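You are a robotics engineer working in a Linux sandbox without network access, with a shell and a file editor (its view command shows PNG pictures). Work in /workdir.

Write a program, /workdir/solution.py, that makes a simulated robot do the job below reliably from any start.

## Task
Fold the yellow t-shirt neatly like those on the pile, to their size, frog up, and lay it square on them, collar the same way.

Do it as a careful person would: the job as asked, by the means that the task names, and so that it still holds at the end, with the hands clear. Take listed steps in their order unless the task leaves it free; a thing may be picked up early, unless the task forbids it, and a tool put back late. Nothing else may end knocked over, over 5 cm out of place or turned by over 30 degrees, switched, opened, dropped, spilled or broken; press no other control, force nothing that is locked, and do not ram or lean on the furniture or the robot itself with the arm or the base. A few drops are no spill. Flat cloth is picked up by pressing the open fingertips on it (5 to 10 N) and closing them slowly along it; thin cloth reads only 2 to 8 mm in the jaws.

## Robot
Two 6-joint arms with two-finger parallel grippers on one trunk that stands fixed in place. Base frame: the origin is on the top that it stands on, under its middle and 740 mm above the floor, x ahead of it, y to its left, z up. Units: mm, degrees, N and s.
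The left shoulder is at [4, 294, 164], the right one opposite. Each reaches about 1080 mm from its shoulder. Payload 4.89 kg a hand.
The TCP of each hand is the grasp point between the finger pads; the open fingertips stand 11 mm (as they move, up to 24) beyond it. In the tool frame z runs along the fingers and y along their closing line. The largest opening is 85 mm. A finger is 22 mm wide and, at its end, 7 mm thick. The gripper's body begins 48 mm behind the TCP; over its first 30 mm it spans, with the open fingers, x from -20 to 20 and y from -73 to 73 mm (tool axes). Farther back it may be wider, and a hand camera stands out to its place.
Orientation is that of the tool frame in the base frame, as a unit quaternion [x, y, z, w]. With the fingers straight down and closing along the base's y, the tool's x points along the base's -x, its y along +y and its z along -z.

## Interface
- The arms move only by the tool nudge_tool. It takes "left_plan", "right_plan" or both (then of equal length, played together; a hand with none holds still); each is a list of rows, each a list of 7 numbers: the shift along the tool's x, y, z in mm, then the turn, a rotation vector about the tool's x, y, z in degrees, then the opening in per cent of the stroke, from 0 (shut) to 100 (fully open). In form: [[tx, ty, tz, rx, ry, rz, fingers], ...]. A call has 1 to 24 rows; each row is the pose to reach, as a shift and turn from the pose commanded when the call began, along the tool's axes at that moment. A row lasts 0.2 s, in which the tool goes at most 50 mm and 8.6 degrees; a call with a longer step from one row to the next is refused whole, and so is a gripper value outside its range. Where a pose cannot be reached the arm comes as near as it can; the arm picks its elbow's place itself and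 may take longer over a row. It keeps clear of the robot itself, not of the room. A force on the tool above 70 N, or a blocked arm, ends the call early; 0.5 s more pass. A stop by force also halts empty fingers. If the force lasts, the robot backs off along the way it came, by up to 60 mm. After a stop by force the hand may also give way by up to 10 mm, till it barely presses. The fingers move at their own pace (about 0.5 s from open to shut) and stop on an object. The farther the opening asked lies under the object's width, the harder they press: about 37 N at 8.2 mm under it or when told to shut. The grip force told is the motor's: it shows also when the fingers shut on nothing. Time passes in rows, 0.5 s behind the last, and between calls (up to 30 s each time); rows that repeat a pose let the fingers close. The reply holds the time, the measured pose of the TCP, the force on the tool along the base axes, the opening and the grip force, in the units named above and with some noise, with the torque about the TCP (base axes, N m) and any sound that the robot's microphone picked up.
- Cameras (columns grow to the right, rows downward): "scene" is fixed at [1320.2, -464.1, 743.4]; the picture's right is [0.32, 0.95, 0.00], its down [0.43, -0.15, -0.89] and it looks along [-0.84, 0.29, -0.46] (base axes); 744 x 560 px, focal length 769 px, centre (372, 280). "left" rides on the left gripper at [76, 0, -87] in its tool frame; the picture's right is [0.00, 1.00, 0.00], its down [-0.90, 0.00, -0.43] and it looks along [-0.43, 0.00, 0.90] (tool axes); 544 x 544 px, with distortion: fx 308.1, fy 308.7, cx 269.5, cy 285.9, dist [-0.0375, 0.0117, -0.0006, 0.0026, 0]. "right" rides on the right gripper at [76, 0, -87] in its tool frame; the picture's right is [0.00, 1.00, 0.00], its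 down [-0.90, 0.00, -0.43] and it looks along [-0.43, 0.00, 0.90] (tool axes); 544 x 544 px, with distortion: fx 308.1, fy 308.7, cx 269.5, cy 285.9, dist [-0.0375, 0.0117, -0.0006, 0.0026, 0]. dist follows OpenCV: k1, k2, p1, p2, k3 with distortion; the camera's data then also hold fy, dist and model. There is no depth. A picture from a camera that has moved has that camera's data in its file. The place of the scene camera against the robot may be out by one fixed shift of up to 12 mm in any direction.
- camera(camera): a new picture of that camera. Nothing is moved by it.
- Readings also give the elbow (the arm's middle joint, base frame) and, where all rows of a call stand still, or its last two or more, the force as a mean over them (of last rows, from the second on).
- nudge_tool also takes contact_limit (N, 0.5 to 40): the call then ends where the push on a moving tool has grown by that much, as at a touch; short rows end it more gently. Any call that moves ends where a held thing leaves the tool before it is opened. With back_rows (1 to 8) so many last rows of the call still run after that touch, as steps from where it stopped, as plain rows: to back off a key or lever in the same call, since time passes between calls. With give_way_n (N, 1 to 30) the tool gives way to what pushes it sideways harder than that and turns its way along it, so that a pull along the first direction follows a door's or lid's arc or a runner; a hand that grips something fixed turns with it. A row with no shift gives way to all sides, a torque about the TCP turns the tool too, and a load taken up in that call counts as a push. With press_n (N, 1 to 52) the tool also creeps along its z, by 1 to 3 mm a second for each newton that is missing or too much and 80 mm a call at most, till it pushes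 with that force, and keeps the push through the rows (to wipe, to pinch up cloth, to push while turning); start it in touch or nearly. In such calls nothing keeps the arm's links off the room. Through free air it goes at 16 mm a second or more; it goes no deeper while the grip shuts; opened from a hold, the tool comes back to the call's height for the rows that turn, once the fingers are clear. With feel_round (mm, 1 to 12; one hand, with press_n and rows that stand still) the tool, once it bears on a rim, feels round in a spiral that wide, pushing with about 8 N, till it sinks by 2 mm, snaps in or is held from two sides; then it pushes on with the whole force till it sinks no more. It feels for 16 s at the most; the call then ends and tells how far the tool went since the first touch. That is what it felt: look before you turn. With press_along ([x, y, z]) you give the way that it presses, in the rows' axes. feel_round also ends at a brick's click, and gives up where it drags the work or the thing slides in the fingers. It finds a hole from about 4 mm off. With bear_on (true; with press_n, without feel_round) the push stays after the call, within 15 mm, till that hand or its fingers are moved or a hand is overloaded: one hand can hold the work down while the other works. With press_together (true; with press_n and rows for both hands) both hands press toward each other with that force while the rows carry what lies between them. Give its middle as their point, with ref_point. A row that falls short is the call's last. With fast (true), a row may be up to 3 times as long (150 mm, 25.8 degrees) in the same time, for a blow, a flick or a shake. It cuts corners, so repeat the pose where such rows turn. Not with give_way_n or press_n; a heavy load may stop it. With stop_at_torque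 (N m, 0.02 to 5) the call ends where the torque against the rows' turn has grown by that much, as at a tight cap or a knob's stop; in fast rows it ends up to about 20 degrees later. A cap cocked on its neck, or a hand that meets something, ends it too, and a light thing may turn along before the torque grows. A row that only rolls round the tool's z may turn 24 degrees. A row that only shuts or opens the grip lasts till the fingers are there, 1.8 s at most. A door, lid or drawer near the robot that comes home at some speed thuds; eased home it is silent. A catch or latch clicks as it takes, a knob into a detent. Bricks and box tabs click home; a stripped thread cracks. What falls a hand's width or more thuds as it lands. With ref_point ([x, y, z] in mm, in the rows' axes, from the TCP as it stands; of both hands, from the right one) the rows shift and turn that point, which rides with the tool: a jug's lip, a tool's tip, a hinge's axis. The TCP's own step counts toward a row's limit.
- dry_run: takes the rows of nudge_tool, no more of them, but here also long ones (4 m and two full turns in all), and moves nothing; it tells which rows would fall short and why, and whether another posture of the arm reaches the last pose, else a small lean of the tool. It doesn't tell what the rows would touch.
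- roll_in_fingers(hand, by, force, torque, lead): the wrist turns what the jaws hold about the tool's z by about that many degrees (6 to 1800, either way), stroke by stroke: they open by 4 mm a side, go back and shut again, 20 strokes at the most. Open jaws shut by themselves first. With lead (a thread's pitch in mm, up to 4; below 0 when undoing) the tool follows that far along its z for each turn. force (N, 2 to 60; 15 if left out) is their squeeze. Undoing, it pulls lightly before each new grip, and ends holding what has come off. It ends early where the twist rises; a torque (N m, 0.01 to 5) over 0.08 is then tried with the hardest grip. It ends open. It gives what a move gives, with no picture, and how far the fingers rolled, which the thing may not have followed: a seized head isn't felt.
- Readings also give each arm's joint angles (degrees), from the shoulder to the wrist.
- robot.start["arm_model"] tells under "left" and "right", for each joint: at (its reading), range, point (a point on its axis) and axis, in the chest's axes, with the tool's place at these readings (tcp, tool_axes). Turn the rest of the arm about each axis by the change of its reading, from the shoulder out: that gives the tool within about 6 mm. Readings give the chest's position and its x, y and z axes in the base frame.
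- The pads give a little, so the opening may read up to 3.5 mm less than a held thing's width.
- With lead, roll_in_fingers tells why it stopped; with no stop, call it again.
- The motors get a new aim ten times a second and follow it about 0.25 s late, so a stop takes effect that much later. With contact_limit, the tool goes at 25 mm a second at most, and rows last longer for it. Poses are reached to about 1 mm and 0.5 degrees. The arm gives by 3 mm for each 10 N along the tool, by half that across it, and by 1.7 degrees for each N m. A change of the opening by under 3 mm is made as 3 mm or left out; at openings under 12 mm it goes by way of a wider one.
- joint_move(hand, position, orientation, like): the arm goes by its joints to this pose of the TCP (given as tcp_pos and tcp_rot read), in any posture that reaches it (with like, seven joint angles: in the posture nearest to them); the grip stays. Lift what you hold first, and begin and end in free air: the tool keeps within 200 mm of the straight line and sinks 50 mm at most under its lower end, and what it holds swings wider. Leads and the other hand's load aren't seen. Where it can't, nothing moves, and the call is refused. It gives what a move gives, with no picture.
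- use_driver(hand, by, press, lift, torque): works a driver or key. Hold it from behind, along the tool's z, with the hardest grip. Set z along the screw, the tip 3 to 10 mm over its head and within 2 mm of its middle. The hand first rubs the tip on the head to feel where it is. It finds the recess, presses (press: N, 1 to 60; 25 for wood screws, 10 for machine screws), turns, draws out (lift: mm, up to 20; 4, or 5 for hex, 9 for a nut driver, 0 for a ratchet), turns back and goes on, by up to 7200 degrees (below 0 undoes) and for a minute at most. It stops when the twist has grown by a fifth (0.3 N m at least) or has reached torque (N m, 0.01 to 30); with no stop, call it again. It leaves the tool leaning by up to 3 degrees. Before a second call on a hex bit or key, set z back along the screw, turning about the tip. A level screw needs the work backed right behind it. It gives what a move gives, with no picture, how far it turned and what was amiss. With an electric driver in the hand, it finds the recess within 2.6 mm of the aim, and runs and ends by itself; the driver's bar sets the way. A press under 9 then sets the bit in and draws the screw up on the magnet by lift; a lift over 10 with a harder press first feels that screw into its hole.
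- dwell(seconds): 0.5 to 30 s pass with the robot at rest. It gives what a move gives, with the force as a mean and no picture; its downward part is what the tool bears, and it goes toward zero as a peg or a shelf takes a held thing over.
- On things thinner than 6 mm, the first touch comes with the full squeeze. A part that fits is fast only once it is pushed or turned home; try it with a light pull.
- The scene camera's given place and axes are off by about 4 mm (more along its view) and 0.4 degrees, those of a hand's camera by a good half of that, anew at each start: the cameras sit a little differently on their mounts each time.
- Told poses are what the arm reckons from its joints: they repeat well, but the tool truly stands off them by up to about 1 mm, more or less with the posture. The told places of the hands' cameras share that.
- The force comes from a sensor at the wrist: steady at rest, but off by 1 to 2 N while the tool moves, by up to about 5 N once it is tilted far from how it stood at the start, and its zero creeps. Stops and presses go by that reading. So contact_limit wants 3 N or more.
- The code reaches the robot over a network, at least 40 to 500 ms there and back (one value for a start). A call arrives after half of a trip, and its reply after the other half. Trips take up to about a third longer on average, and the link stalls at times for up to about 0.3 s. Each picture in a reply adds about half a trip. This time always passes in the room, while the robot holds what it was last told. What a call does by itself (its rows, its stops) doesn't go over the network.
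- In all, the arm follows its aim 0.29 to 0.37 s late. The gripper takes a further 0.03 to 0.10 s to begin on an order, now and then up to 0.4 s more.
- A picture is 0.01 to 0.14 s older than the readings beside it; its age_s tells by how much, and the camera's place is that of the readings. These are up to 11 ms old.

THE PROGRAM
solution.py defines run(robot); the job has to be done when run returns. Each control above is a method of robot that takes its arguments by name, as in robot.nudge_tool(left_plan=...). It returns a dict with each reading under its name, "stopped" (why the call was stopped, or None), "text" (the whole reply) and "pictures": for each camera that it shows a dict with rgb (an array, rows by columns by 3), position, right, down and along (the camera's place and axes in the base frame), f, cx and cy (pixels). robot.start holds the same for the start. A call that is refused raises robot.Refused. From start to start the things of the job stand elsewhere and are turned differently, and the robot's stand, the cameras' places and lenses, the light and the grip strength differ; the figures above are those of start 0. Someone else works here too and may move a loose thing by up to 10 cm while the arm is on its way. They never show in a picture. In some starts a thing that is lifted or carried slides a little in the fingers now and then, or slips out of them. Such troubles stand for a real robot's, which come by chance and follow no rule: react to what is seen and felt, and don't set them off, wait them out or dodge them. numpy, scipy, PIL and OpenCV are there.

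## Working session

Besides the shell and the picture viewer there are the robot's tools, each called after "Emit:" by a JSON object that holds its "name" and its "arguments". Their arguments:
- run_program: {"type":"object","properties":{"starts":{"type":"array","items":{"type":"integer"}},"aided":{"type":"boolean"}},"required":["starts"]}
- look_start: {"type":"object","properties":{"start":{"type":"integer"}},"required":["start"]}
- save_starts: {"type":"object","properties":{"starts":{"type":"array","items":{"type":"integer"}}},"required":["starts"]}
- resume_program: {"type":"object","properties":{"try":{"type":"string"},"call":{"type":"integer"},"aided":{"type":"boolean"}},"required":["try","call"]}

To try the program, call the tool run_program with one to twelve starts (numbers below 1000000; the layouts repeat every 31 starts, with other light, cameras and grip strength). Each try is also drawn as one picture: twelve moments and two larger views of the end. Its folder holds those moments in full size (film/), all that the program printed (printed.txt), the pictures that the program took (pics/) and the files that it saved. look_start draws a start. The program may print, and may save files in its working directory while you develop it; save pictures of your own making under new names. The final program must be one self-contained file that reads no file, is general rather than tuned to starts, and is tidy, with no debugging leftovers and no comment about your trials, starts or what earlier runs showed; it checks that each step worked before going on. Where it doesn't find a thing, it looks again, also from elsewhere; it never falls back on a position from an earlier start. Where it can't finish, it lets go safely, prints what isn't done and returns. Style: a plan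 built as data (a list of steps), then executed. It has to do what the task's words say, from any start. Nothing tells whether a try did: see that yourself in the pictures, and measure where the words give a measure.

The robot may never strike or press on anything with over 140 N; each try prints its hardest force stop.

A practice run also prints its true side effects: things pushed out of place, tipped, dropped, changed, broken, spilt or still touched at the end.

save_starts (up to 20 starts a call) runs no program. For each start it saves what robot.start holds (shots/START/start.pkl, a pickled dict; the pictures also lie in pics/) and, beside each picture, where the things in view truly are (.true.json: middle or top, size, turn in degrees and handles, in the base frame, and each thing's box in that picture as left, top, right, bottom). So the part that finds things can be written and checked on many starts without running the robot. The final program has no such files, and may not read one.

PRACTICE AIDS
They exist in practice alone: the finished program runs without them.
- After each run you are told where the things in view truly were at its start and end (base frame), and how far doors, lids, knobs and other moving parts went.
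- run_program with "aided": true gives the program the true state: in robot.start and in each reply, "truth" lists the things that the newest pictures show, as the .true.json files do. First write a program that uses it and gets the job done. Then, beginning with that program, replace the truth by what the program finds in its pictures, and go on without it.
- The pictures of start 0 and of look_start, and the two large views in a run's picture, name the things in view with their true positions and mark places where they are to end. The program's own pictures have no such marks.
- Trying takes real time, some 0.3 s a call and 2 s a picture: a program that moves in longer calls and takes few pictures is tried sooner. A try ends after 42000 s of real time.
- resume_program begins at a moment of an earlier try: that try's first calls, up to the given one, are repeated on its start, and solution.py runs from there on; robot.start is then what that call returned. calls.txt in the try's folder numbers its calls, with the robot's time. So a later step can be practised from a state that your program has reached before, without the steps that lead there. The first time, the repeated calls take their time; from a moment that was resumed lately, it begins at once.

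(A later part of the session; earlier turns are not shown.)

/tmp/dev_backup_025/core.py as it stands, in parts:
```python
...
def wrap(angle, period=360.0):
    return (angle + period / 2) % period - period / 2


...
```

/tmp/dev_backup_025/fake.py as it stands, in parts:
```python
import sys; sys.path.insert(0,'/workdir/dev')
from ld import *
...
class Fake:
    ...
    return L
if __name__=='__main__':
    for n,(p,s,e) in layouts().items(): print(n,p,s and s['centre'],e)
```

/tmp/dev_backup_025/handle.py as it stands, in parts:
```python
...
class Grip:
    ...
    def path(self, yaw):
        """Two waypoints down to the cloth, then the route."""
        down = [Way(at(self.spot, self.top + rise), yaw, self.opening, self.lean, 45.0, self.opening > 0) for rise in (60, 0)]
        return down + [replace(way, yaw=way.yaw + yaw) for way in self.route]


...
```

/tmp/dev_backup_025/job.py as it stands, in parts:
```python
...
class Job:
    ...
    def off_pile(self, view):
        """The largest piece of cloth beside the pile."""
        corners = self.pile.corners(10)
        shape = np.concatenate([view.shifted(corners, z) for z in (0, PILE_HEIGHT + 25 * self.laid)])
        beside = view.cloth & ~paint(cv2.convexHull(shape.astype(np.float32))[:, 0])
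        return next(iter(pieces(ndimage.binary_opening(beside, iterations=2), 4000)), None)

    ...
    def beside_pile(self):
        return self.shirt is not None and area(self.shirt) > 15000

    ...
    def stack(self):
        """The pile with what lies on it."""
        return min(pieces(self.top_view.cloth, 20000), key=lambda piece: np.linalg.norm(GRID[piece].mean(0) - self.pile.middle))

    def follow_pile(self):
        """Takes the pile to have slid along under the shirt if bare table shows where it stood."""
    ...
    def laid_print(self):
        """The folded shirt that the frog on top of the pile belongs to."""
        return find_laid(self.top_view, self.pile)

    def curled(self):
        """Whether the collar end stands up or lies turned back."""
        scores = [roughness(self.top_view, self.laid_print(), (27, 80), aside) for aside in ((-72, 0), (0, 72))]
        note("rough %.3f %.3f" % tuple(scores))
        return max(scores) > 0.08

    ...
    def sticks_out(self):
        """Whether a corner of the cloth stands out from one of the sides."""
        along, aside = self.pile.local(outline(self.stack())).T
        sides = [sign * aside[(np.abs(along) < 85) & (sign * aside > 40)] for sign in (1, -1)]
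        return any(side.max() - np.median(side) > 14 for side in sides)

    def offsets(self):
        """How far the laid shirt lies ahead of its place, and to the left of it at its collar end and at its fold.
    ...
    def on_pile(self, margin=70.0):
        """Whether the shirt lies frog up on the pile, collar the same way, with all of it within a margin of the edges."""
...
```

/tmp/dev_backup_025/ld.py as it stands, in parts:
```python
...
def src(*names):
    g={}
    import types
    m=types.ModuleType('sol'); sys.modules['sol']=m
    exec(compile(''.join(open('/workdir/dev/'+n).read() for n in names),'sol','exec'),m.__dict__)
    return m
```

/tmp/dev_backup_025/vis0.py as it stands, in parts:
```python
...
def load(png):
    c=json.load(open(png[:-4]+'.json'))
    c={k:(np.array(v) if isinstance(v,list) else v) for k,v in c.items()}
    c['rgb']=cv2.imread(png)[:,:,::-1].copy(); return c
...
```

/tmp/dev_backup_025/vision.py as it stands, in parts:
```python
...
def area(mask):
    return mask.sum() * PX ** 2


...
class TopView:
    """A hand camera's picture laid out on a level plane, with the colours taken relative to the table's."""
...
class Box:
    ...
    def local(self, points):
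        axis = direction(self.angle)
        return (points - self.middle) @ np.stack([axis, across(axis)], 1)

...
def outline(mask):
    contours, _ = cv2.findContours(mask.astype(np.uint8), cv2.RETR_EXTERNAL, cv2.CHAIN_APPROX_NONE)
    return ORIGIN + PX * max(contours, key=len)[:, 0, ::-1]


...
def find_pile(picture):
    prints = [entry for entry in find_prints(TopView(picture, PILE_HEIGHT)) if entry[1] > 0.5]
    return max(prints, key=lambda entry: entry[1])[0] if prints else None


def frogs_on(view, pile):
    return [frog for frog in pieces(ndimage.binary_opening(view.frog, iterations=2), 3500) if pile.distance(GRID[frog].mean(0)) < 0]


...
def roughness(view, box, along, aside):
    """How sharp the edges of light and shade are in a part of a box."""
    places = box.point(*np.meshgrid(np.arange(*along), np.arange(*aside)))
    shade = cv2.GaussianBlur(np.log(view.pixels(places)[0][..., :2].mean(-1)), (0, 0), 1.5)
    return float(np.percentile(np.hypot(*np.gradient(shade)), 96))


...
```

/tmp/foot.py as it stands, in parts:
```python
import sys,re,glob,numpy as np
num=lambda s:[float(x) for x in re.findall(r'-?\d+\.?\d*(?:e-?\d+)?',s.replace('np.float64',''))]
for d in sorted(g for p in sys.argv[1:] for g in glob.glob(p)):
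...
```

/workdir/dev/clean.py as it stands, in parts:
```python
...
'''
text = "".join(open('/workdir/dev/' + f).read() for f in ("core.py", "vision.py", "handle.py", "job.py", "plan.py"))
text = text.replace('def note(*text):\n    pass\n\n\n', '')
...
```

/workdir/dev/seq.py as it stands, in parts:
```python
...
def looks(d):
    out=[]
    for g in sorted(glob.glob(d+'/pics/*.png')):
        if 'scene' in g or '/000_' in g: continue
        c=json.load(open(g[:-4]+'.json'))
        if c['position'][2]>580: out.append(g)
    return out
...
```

View /workdir/view/a.png

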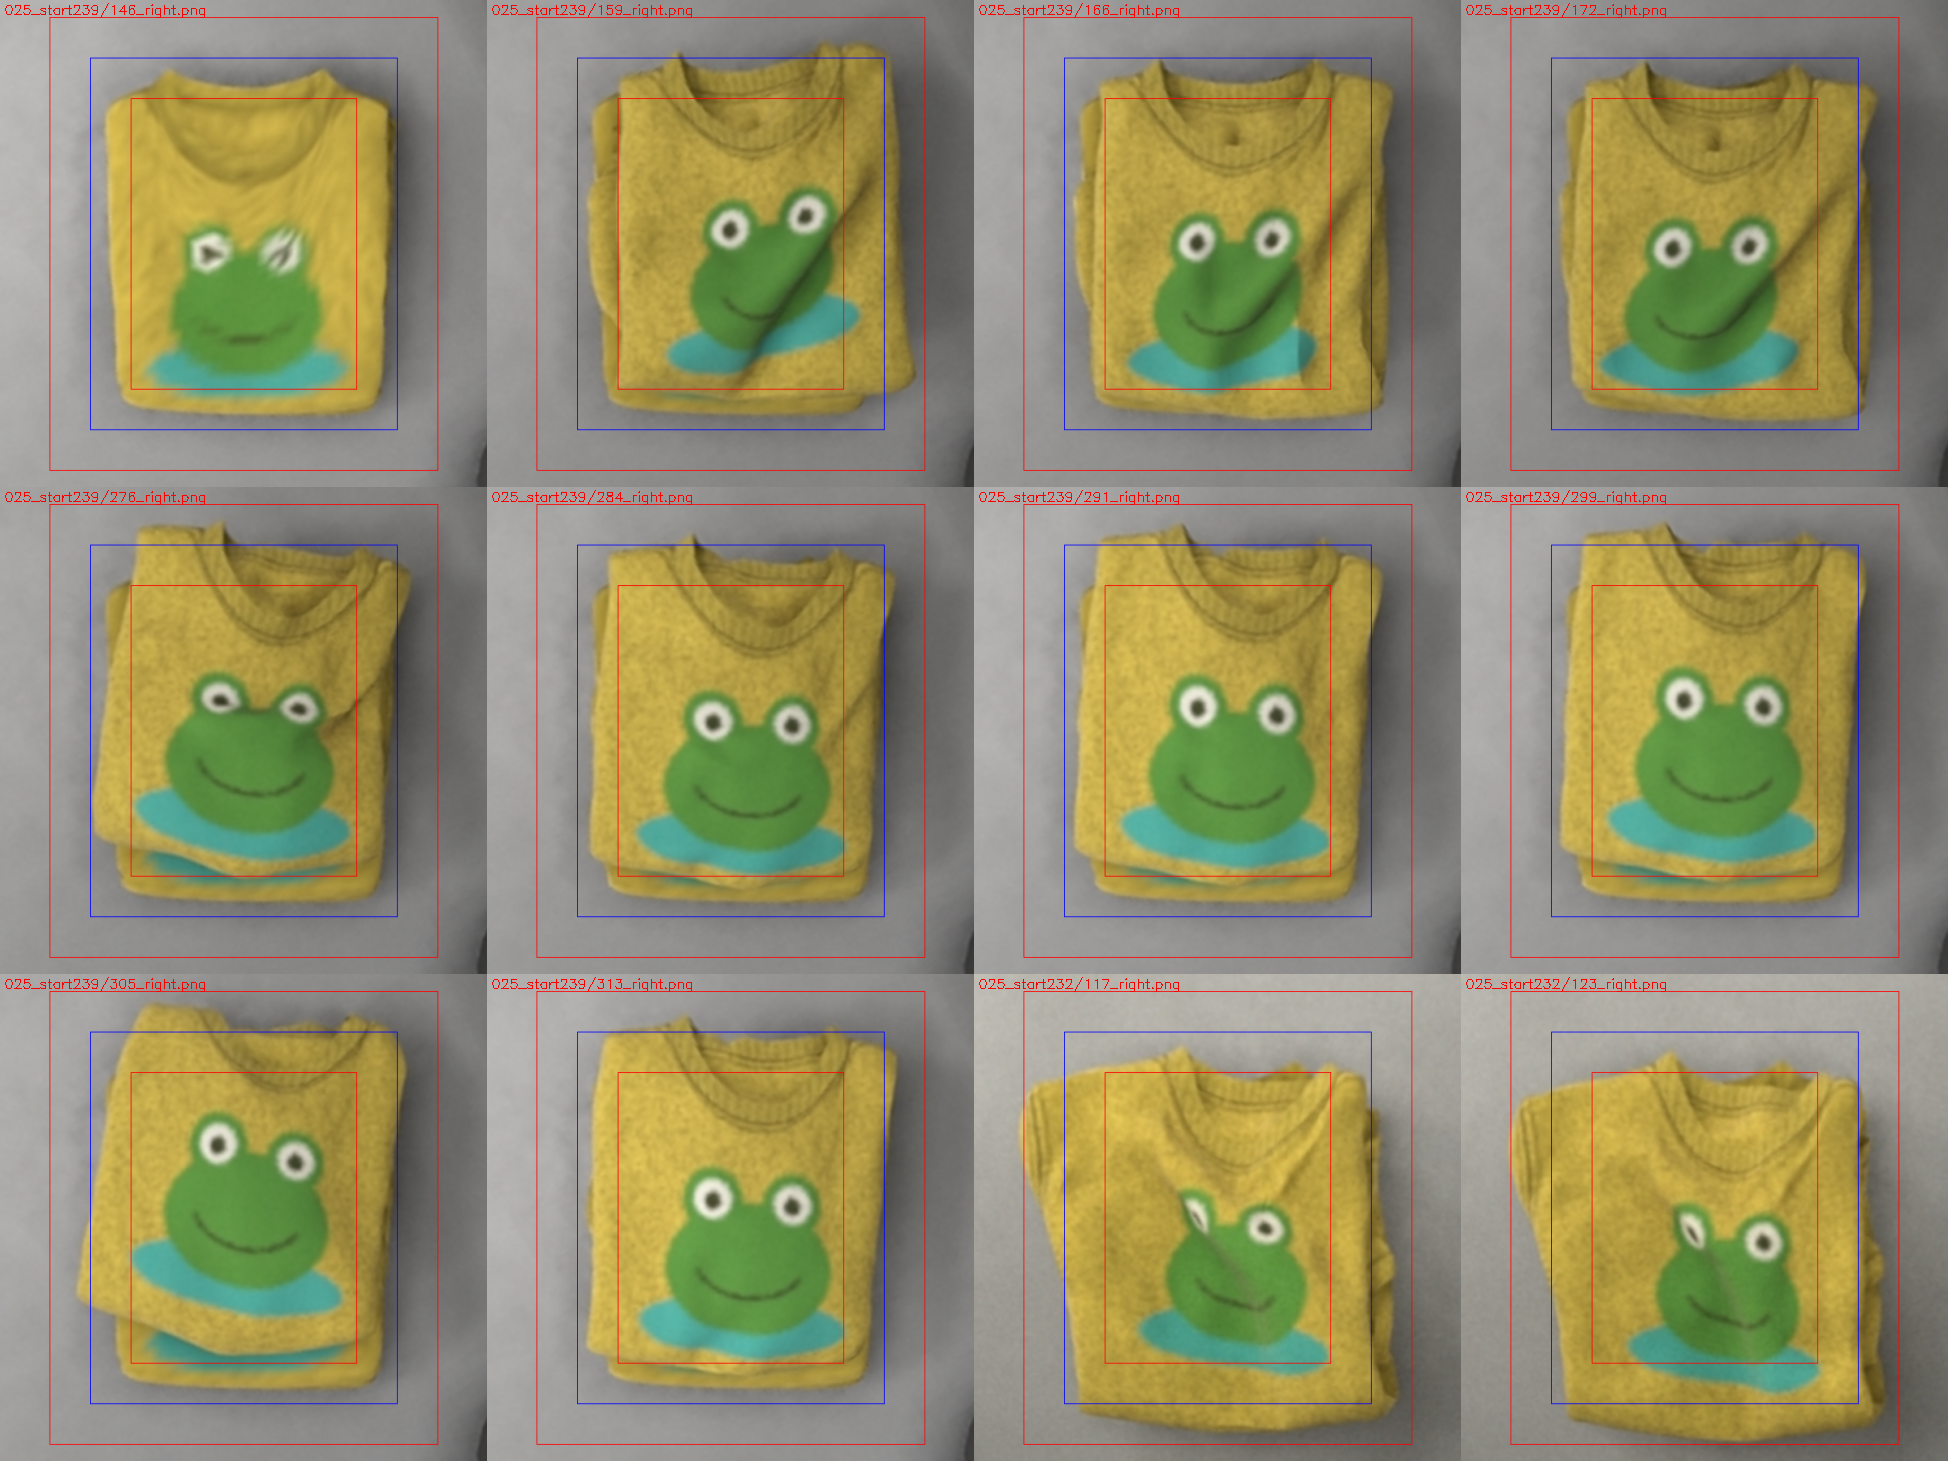

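```bash
cd /workdir; cat > /tmp/g25.py <<'EOF'
import sys; sys.path[:0]=['/tmp','/workdir/dev']
from fake import *
np.set_printoptions(precision=1,suppress=True,linewidth=250)
S=src('core.py','vision.py','handle.py','job.py')
def onpile_states(d):
    """yield (pic, job) for far-camera pictures in which the shirt lies on the pile"""
    s=int(d.split('start')[1]); j=S.Job(Fake(s%31))
    P=[g for g in sorted(glob.glob(d+'/pics/*.png')) if '/000_' not in g and 'scene' not in g]
    pile=None
    for g in P[:2]:
        pile=pile or S.find_pile(load(g))
    j.pile=pile; j.side=np.sign(pile.middle[1])
    far=[g for g in P[2:] if j.far in g]
    for g in far:
        k=P.index(g); near=P[k+1] if k+1<len(P) and j.near in P[k+1] else None
        if not near: continue
        j.laid=True; j.view=S.TopView(load(near),4.0); j.shirt=j.off_pile(j.view)
        if j.beside_pile():
            j.pile=S.find_pile(load(g)) or j.pile; continue
        j.top_view=S.TopView(load(g),58)
        if not j.laid_print(): continue
        j.follow_pile()
        yield g,j
if __name__=='__main__':
  for d in sys.argv[1:]:
    for g,j in onpile_states(d):
        L=j.laid_print(); sc=[S.roughness(j.top_view,L,(27,80),a) for a in ((-72,0),(0,72))]
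        along, aside = L.local(S.outline(j.stack())).T
        print(d[9:],os.path.basename(g)[:3],'on20',int(bool(j.on_pile(20))),'rough %.3f %.3f'%tuple(sc),'droop %.0f'%along[np.abs(aside)<75].max(),'frog %.2f'%(S.area(S.frogs_on(j.top_view,j.pile)[0])/5900),'sticks',int(j.sticks_out()),'off',np.round(j.offsets()),'turn %.1f'%S.wrap(L.angle-j.pile.angle),flush=True)
EOF
python3 /tmp/g25.py runs/025_start239 runs/025_start232 runs/025_start228 runs/025_start229 runs/025_start230 runs/025_start231 > /tmp/a.txt & python3 /tmp/g25.py runs/025_start23[45678] > /tmp/b.txt; wait; cat /tmp/a.txt /tmp/b.txt
```

```text
start239 159 on20 0 rough 0.036 0.048 droop 98 frog 0.80 sticks 0 off [ 22.  -7. -22.] turn 6.1
start239 166 on20 1 rough 0.033 0.045 droop 106 frog 0.89 sticks 0 off [ 10. -10. -10.] turn -3.6
start239 172 on20 1 rough 0.047 0.035 droop 103 frog 0.90 sticks 0 off [ 6.  0. -4.] turn 1.4
start239 276 on20 0 rough 0.056 0.043 droop 99 frog 1.06 sticks 0 off [ 23. -10.   8.] turn -8.7
start239 284 on20 0 rough 0.085 0.042 droop 106 frog 1.02 sticks 0 off [ 10. -15.   1.] turn -10.0
start239 291 on20 0 rough 0.098 0.042 droop 106 frog 1.06 sticks 0 off [ 16. -15.   3.] turn -10.4
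start239 299 on20 0 rough 0.103 0.048 droop 105 frog 1.07 sticks 0 off [ 21. -12.   3.] turn -9.1
start239 305 on20 0 rough 0.047 0.047 droop 91 frog 1.08 sticks 0 off [ 43. -11.  14.] turn -12.6
start239 313 on20 0 rough 0.083 0.039 droop 109 frog 1.06 sticks 0 off [ 13. -16.   2.] turn -10.3
start232 117 on20 0 rough 0.050 0.040 droop 95 frog 0.81 sticks 1 off [18.  7. -1.] turn -6.8
start232 123 on20 0 rough 0.054 0.038 droop 102 frog 0.86 sticks 1 off [ 8.  2. -2.] turn -9.4
start232 131 on20 0 rough 0.055 0.042 droop 102 frog 0.85 sticks 1 off [ 8.  4. -2.] turn -9.1
start232 226 on20 1 rough 0.049 0.033 droop 105 frog 1.05 sticks 0 off [ 4. -1.  4.] turn -1.8
start228 229 on20 0 rough 0.077 0.039 droop 111 frog 0.91 sticks 0 off [ 18.  -5. -20.] turn 4.3
start228 234 on20 1 rough 0.051 0.033 droop 111 frog 0.97 sticks 0 off [ 6. -1. -5.] turn 0.1
start229 163 on20 0 rough 0.046 0.064 droop 102 frog 0.99 sticks 0 off [27. -5. -5.] turn -3.6
start229 168 on20 1 rough 0.044 0.042 droop 109 frog 1.00 sticks 0 off [ 9.  1. -5.] turn -0.1
start230 105 on20 1 rough 0.131 0.132 droop 94 frog 1.01 sticks 0 off [14. -2.  3.] turn -1.8
start230 111 on20 1 rough 0.040 0.055 droop 107 frog 1.03 sticks 0 off [18. -5.  5.] turn -4.6
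start231 149 on20 0 rough 0.029 0.030 droop 88 frog 1.04 sticks 0 off [40. 17.  6.] turn 8.2
start231 155 on20 1 rough 0.024 0.022 droop 107 frog 1.03 sticks 0 off [ 4. 10.  0.] turn 3.5
start234 104 on20 1 rough 0.039 0.036 droop 119 frog 1.00 sticks 0 off [-13.  -3.  -7.] turn 3.1
start234 111 on20 1 rough 0.025 0.031 droop 116 frog 1.02 sticks 0 off [-10.  -3.  -7.] turn 3.2
start235 113 on20 1 rough 0.044 0.037 droop 111 frog 1.11 sticks 0 off [10.  3. -4.] turn 1.2
start236 094 on20 1 rough 0.062 0.038 droop 101 frog 0.96 sticks 0 off [11. -6. 12.] turn -7.5
start236 100 on20 1 rough 0.050 0.033 droop 103 frog 0.98 sticks 0 off [ 9. -3.  2.] turn -1.3
start237 264 on20 0 rough 0.068 0.043 droop 104 frog 0.94 sticks 0 off [ 22.   5. -12.] turn 2.4
start237 269 on20 1 rough 0.056 0.037 droop 108 frog 0.98 sticks 0 off [ 8.  7. -0.] turn -0.4
start238 118 on20 0 rough 0.038 0.042 droop 87 frog 0.89 sticks 0 off [ 50.   7. -11.] turn 3.6
start238 124 on20 1 rough 0.035 0.034 droop 113 frog 1.01 sticks 0 off [13.  1.  2.] turn 0.0
```

```bash
cd /workdir; python3 dev/seq.py 8 runs/025_start238 runs/025_start228 runs/025_start237; cp view/a.png view/b.png; grep -h '^place' runs/025_start233/log.txt | sort | uniq -c | sort -rn | head; cat dev/t.py
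```

```text
     27 place [415.  70.] 95.0
      7 place [435.  40.] 185.0
      5 place [435. 110.] 180.0
      4 place [440.  40.] 0.0
      1 place [445.  80.] 185.0
      1 place [430. 110.] 180.0
      1 place [430.  50.] 195.0
      1 place [430.  50.] -90.0
      1 place [420. 100.] -95.0
      1 place [415.  80.] -90.0
import sys; sys.path.insert(0,'/workdir/dev')
from fake import *
from why import why
np.set_printoptions(precision=0,suppress=True,linewidth=250)
S=src("core.py","vision.py","handle.py","job.py")
out=[]; V_='-v' in sys.argv; args=[a for a in sys.argv[1:] if a.isdigit()]
S.note=lambda *a: out.append(' '.join(map(str,a)))
def play(self,plan,**o):
    rows,room,c=plan
    if room<0: out.append('ROOM %.0f %s %s'%(room,o,{h:r[-1,:4] for h,r in rows.items()})+(why(S,rows,self.space) if V_ else ''))
    if '-l' in sys.argv: out.append('\n   '+' '.join(f'{h[0]}{r[-1]}' for h,r in rows.items()))
    e=self.send(rows,**o)
    if e: out.append('STOP '+e)
S.Arms.play=play
oa=S.assign
def assign(*a):
    r=oa(*a); out.append('r%.0f'%r[0])
    if r[0]<0 and V_:
        out.append(why(S,S.choose_leans(S.refine(r[2])[0],a[3])[0],a[3]))
    return r
S.assign=assign
opl=S.pinch_lean
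def pl(*a):
    r=opl(*a)
    if r>10: out.append('L%.0f'%r)
    return r
S.pinch_lean=pl
orf=S.Job.reach_for
def rf(*a):
    r=orf(*a)
    if len(r[0])==1: out.append('near' if r[0][0]==a[0].near else 'FAR')
    return r
S.Job.reach_for=rf
class V: pass
for n,(p,sh,edge) in layouts().items():
    if p is None or (args and str(n) not in args): continue
    out.clear(); f=Fake(n); j=S.Job(f); t0=time.time()
    j.arms.move({h:[S.eye_over((400,240*S.SIDE[h]),560)] for h in S.HANDS})
    j.pile=S.Box(np.array(p[:2],float),p[2],214,182); j.side=np.sign(p[1]); j.edge=edge; j.arms.space.side[j.near]+=70
    if j.side<0: j.arms.space.front=788
    def park(name): j.arms.travel({h:[w] for h,w in j.parking().items()}); out.append('| '+name)
    pf=j.place_for; last=[]
    def place(*a):
        r=pf(*a); last[:]=r[0],S.heading(r[1]); return r
    j.place_for=place
    full=lambda b: S.paint(S.shirt_points(b,np.r_[S.SHIRT,S.SHIRT[::-1]*[1,-1]]))
    def T(f,*a):
        try: f(*a)
        except S.Setback as e: out.append('SETBACK '+str(e))
    park('one'); j.shirt=S.paint(np.array(sh['corners'])[:,:2]); rim=S.outline(j.shirt)
    T(j.lay_by_one,j.single_grips())
    park('ends'); b=S.Box(last[0],last[1],0,0); j.shirt=S.paint(b.point(np.array([-195,-100,215,-100]),np.array([0,80,0,-80])))
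    T(j.lay_by_ends,S.farthest_pair(j.shirt))
    def pose():
        a,b=[j.arms.pose[h].tip[:2] for h in S.HANDS]; return (a+b)/2,j.travel
    hem=lambda b:[b.point(-b.length/2,151),b.point(-b.length/2,-151)]
    short=lambda b:S.paint(b.point(np.array([-165,100,135,175,175,135,100,-165]),np.array([151,151,230,230,-230,-230,-151,-151])))
    b=S.Box(last[0],last[1],330,302); up=(n%2==1)!=('-u' in sys.argv); late='-late' in sys.argv
    j.face_up=lambda:up
    if late: j.shirt=short(b)
    else:
        m=1 if '-m' in sys.argv else -1
        j.shirt=S.paint(b.point(np.array([175,175,-40,-45,-160,-150,-70,175]),m*np.array([235,-235,-70,-100,-90,30,150,235])))
        park('sleeves'); T(j.lay_by_sleeves,S.sleeve_tips(j.shirt,j.travel)); m,t=pose(); up=False
        b=S.Box(m-t*(165+12),S.heading(t),330,302); j.shirt=short(b); out.append('->%.0f'%b.angle)
    for k in range(5):
        park('hem'); T(j.lay_by_hem,hem(b)); m,t=pose(); b=S.Box(m-t*228,S.heading(-t),428,302); j.shirt=full(b); out.append('->%.0f'%b.angle)
        if up:
            park('top'); T(j.lay_by_shoulders,b); m,t=pose(); up=False
            b=S.Box(m-t*(365-214),S.heading(t),428,302); j.shirt=full(b); out.append('->%.0f'%b.angle)
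        elif abs(S.wrap(b.angle-j.folding_heading()))<45: break
    park('SIDES %s %.0f'%(b.middle,b.angle))
    j.body=b; j.shirt=full(b); T(j.fold_first_side)
    if 'PULL' in out: b=S.replace(b,middle=b.point(0.,45.)); j.body=b
    j.shirt=full(b)&(b.local(S.GRID)[...,1]<91); park(''); T(j.fold_second_side); park('half')
    j.shirt=S.paint(S.Box(b.middle,b.angle,420,180).corners()); T(j.fold_half); park('pile')
    j.shirt=S.paint(S.Box(b.point(92.),b.angle,240,180).corners()); j.arms.width=lambda h:6.
    T(j.lay_on_pile); park('uncurl'); j.offsets=lambda:[-5.,0.,0.]; j.curled=lambda:True
    T(j.smooth); j.curled=lambda:False
    for o in ([-20.,0.,0.],[25.,0.,0.],[0.,5.,-20.]): park('drag'); j.offsets=lambda:o; T(j.smooth)
    park('off'); j.shirt=None; j.laid=True; del j.face_up; T(j.spread); park('')
    print(n,np.array(p),edge,'t=%.0f'%(f.o['t']),' '.join(o for o in out if not o.startswith(('span','strip','packet','take','face','place','hem sides','MOVE','lags','stroke','choice strain 0'))),flush=True)
```

View /workdir/view/b.png

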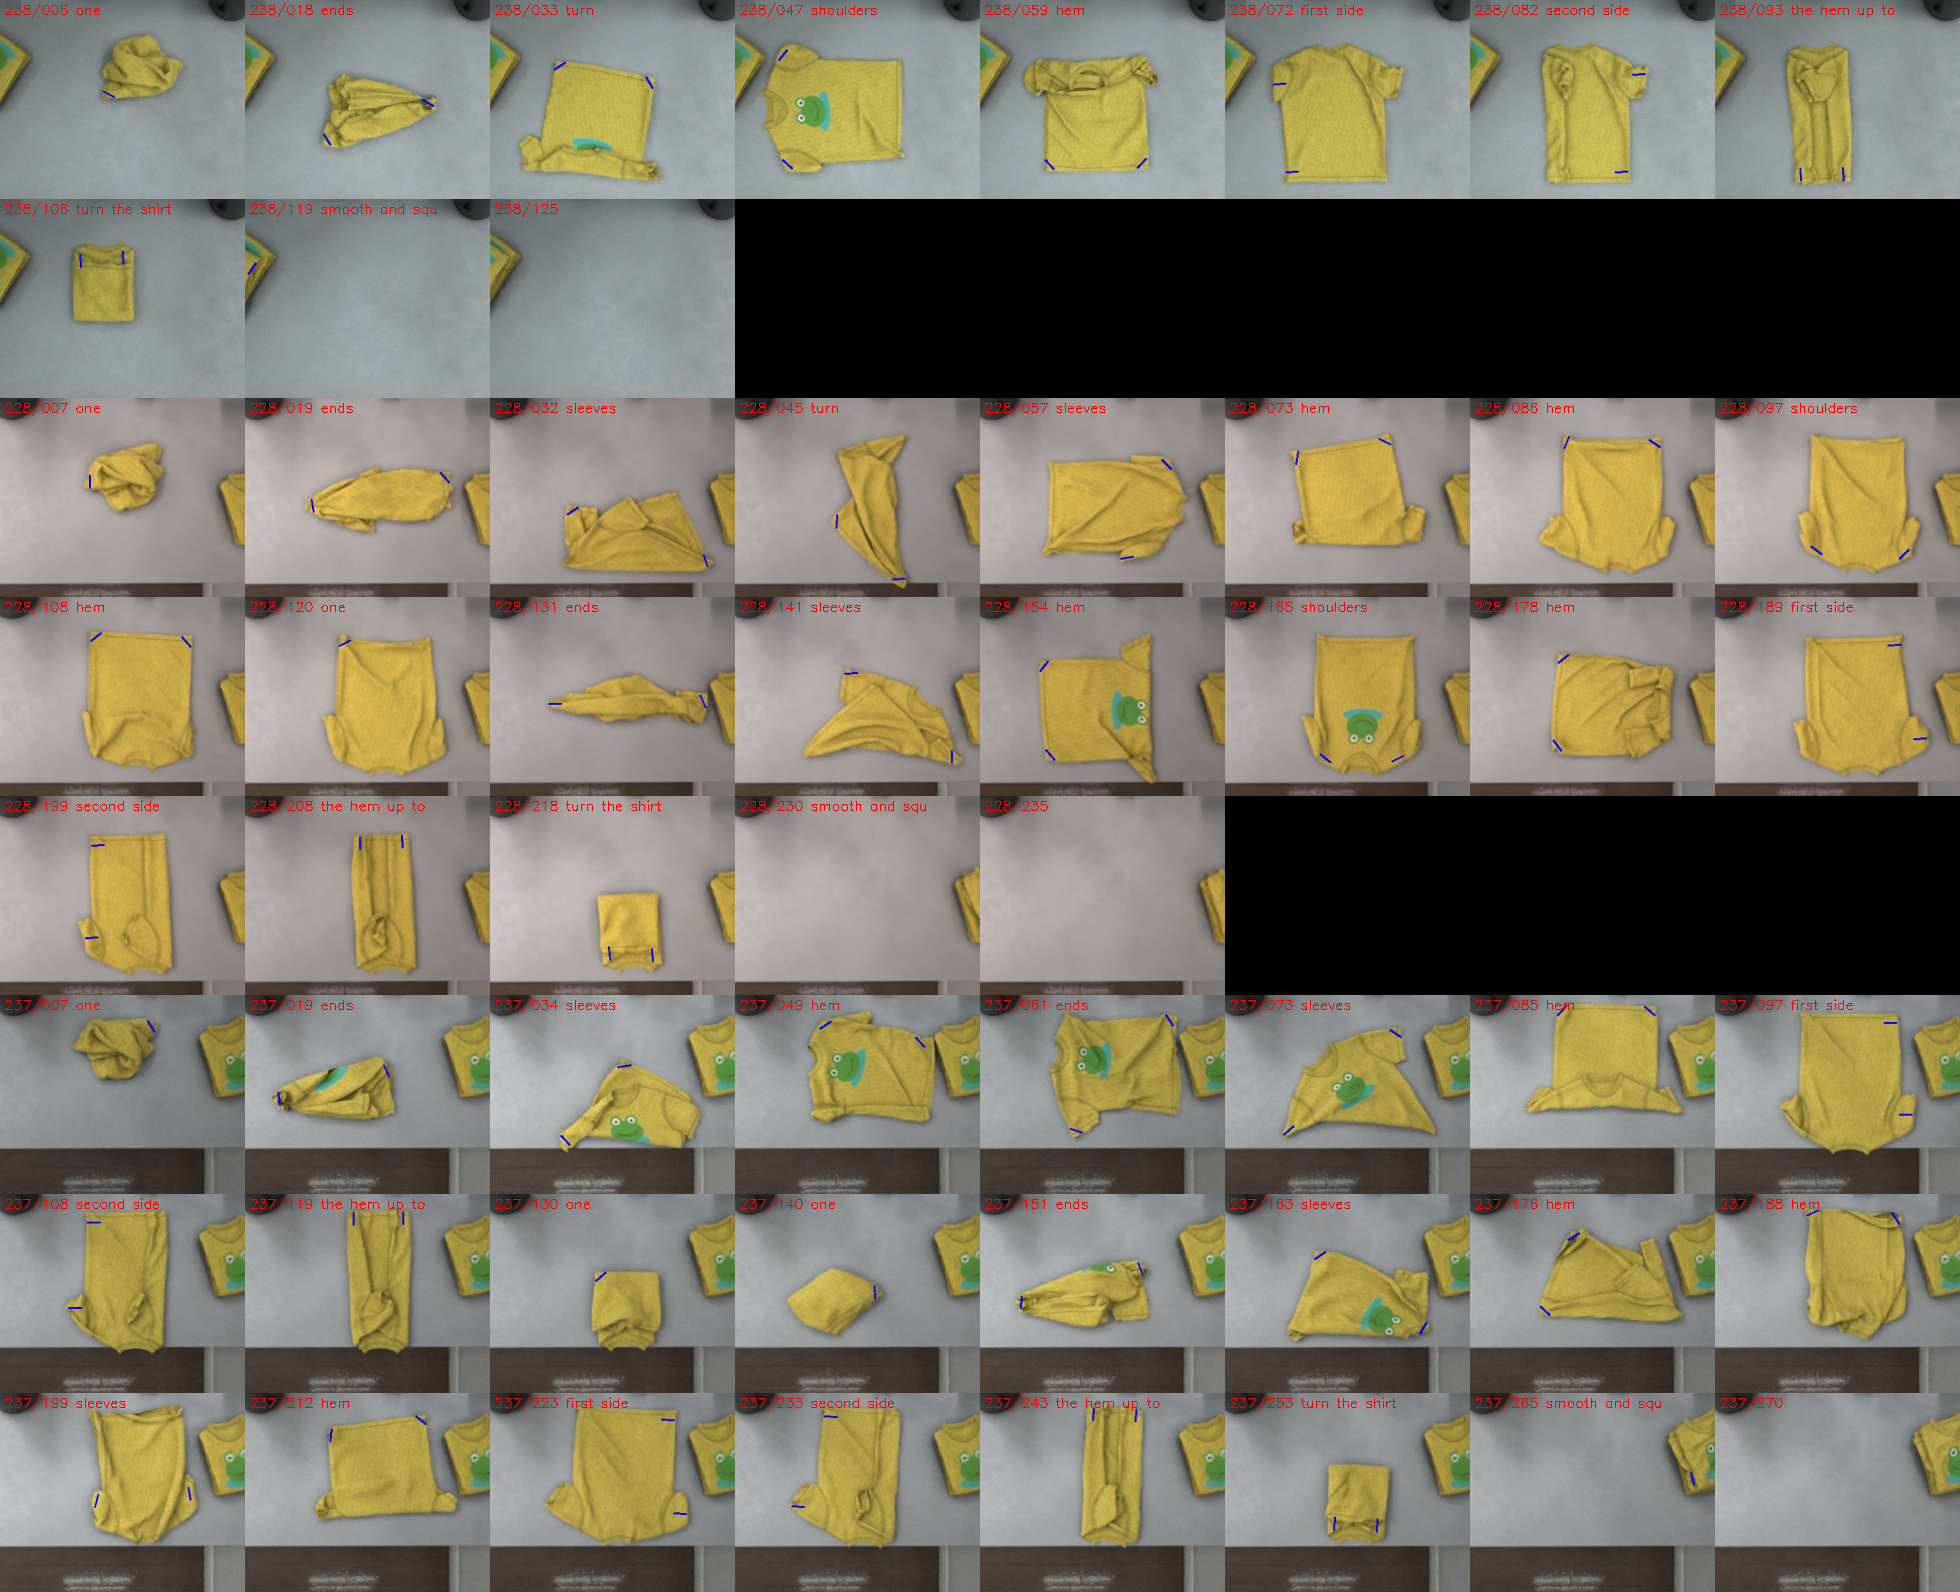

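```bash
cd /workdir; cat /tmp/foot.py; for d in runs/025_* runs/024_*; do echo "$d $(awk '/^packet/{p=$0; c=""; f=1} f&&/^choice strain/{c=c" "$3} f&&/^on pile/{split(p,a," "); printf "[pk %.0f len %.0f op %.0f | strain%s | %s %s %s %s] ", a[3]-a[2], a[5], a[6], c, $3,$4,$5,$6; f=0}' $d/log.txt | sed 's/\(\.[0-9]\)[0-9]*/\1/g')"; done; grep -h 'flat?' runs/025_start228/log.txt | sed 's/np.float64//g; s/\(\.[0-9]\)[0-9]*/\1/g'
```

```text
import sys,re,glob,numpy as np
num=lambda s:[float(x) for x in re.findall(r'-?\d+\.?\d*(?:e-?\d+)?',s.replace('np.float64',''))]
for d in sorted(g for p in sys.argv[1:] for g in glob.glob(p)):
    L=open(d+'/log.txt').read().split('\n'); pile=None
    for i,l in enumerate(L):
        if l.startswith('pile'): pile=num(l)[:3]
        if l.startswith('packet'):
            fold,neck,mid,length,op=num(l)
            tips=[];off=None;j=i+1;w=[]
            while j<len(L) and not L[j].startswith(('STEP spread','packet')):
                if L[j].startswith('offsets'): off=num(L[j]); break
                m=re.match(r'\s+left tip \[(.*?)\].* w ([\d.]+)',L[j])
                if m and 'right tip' in L[j+1] and not off:
                    m2=re.match(r'\s+right tip \[(.*?)\].* w ([\d.]+)',L[j+1])
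                    if not any(x.startswith('STEP') for x in L[i:j]): tips.append((np.array(num(m[1]))+num(m2[1]))/2); w.append((float(m[2]),float(m2[2])))
                j+=1
            if not off: continue
            a=np.radians(pile[2]); ax=np.array([np.cos(a),np.sin(a)])
            end=[t for t in tips if 110<t[2]<135 and abs((t[:2]-pile[:2])@[-ax[1],ax[0]])<30]
            e=(end[-1][:2]-pile[:2])@ax if end else np.nan
            flap=neck-(length+fold+12)-8
            extra=e-(111-(neck-fold)+length+flap+44)
            print(d[5:],'A' if pile[1]>0 else 'B','pk %.0f len %.0f op %.0f flap %.0f'%(neck-fold,length,op,flap),'ahead-short %.0f'%extra,'w',w[3] if len(w)>3 else '', 'off',off)
runs/025_start228 [pk 241 len 156 op 68 | strain 0 | [ 17.5 -16.9] 4.2] 
runs/025_start229 [pk 245 len 151 op 74 | strain 2 2 1 2 2 0 | [26.5 -4.9] -3.6 19.7] 
runs/025_start230 [pk 247 len 158 op 72 | strain 0 | [14.4 -2. ] -1.7] 
runs/025_start231 [pk 238 len 161 op 56 | strain 0 | [40.3 19.8] 8.2 25.0] 
runs/025_start232 [pk 246 len 155 op 74 | strain 1 1 1 1 1 1 0 | [ 18. -10.5] -6.7] 
runs/025_start233 
runs/025_start234 [pk 228 len 152 op 56 | strain 0 | [-12.7 -2.2] 3.1 9.9] 
runs/025_start235 [pk 246 len 154 op 74 | strain 0 | [10.3 -0.3] 1.2 13.7] 
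runs/025_start236 [pk 242 len 155 op 69 | strain 0 | [11. 3.4] -7.5 11.0] 
runs/025_start237 [pk 245 len 152 op 74 | strain 0 | [21.6 -6.5] 2.4 20.3] 
runs/025_start238 [pk 243 len 158 op 70 | strain 2 2 0 | [50.3 -0.7] 3.5 32.6] 
runs/025_start239 [pk 244 len 156 op 70 | strain 0 | [ 22.5 -11.8] 6.1] 
runs/024_start217 [pk 242 len 163 op 63 | strain 0 | [-15.5 -9.1] 3.1 17.6] 
runs/024_start218 [pk 245 len 154 op 73 | strain 5 5 0 | [21.4 4.2] 7.6 26.3] 
runs/024_start219 [pk 227 len 152 op 56 | strain 10 1 10 4 10 10 0 | [24.4 1.5] 1.3 27.5] 
runs/024_start220 [pk 241 len 160 op 61 | strain 0 | [-0.9 13.5] 1.3 6.9] 
runs/024_start221 [pk 248 len 157 op 74 | strain 7 16 1 15 0 | [-5.9 -7.5] -1.2 13.2] 
runs/024_start222 [pk 244 len 151 op 74 | strain 0 | [ -2.7 -10.1] -0.8] 
runs/024_start223 [pk 236 len 160 op 56 | strain 17 1 0 | [-31.1 21.2] 21.1 12.6] 
runs/024_start224 [pk 240 len 151 op 63 | strain 10 0 | [-14.5 19.3] 6.1 10.1] 
runs/024_start225 [pk 253 len 160 op 74 | strain 0 | [-10.3 -11.4] -1.6 10.2] 
runs/024_start226 [pk 246 len 155 op 71 | strain 0 | [-0.6 -2.2] -3.8 9.9] 
runs/024_start227 [pk 240 len 149 op 68 | strain 0 | [-10. 8.1] 2.5 10.8] 
runs/024_start243 [pk 243 len 155 op 68 | strain 0 | [-7.3 -4.6] 4.4 18.5] 
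flat? Box(middle=array([406.2, -17.4]), angle=(0.3), length=(416.9), width=(305.4)) off 9.5 sleeves -235.7 184.0
flat? Box(middle=array([404.8, -13.8]), angle=(1.2), length=(413.7), width=(292.2)) off 7.4 sleeves -185.6 192.2
flat? Box(middle=array([417.6, -25.1]), angle=(-0.9), length=(420.1), width=(304.8)) off 5.0 sleeves -196.1 183.9
flat? Box(middle=array([411.2, -21.5]), angle=(2.3), length=(428.9), width=(308.7)) off 5.5 sleeves -198.4 216.8
```

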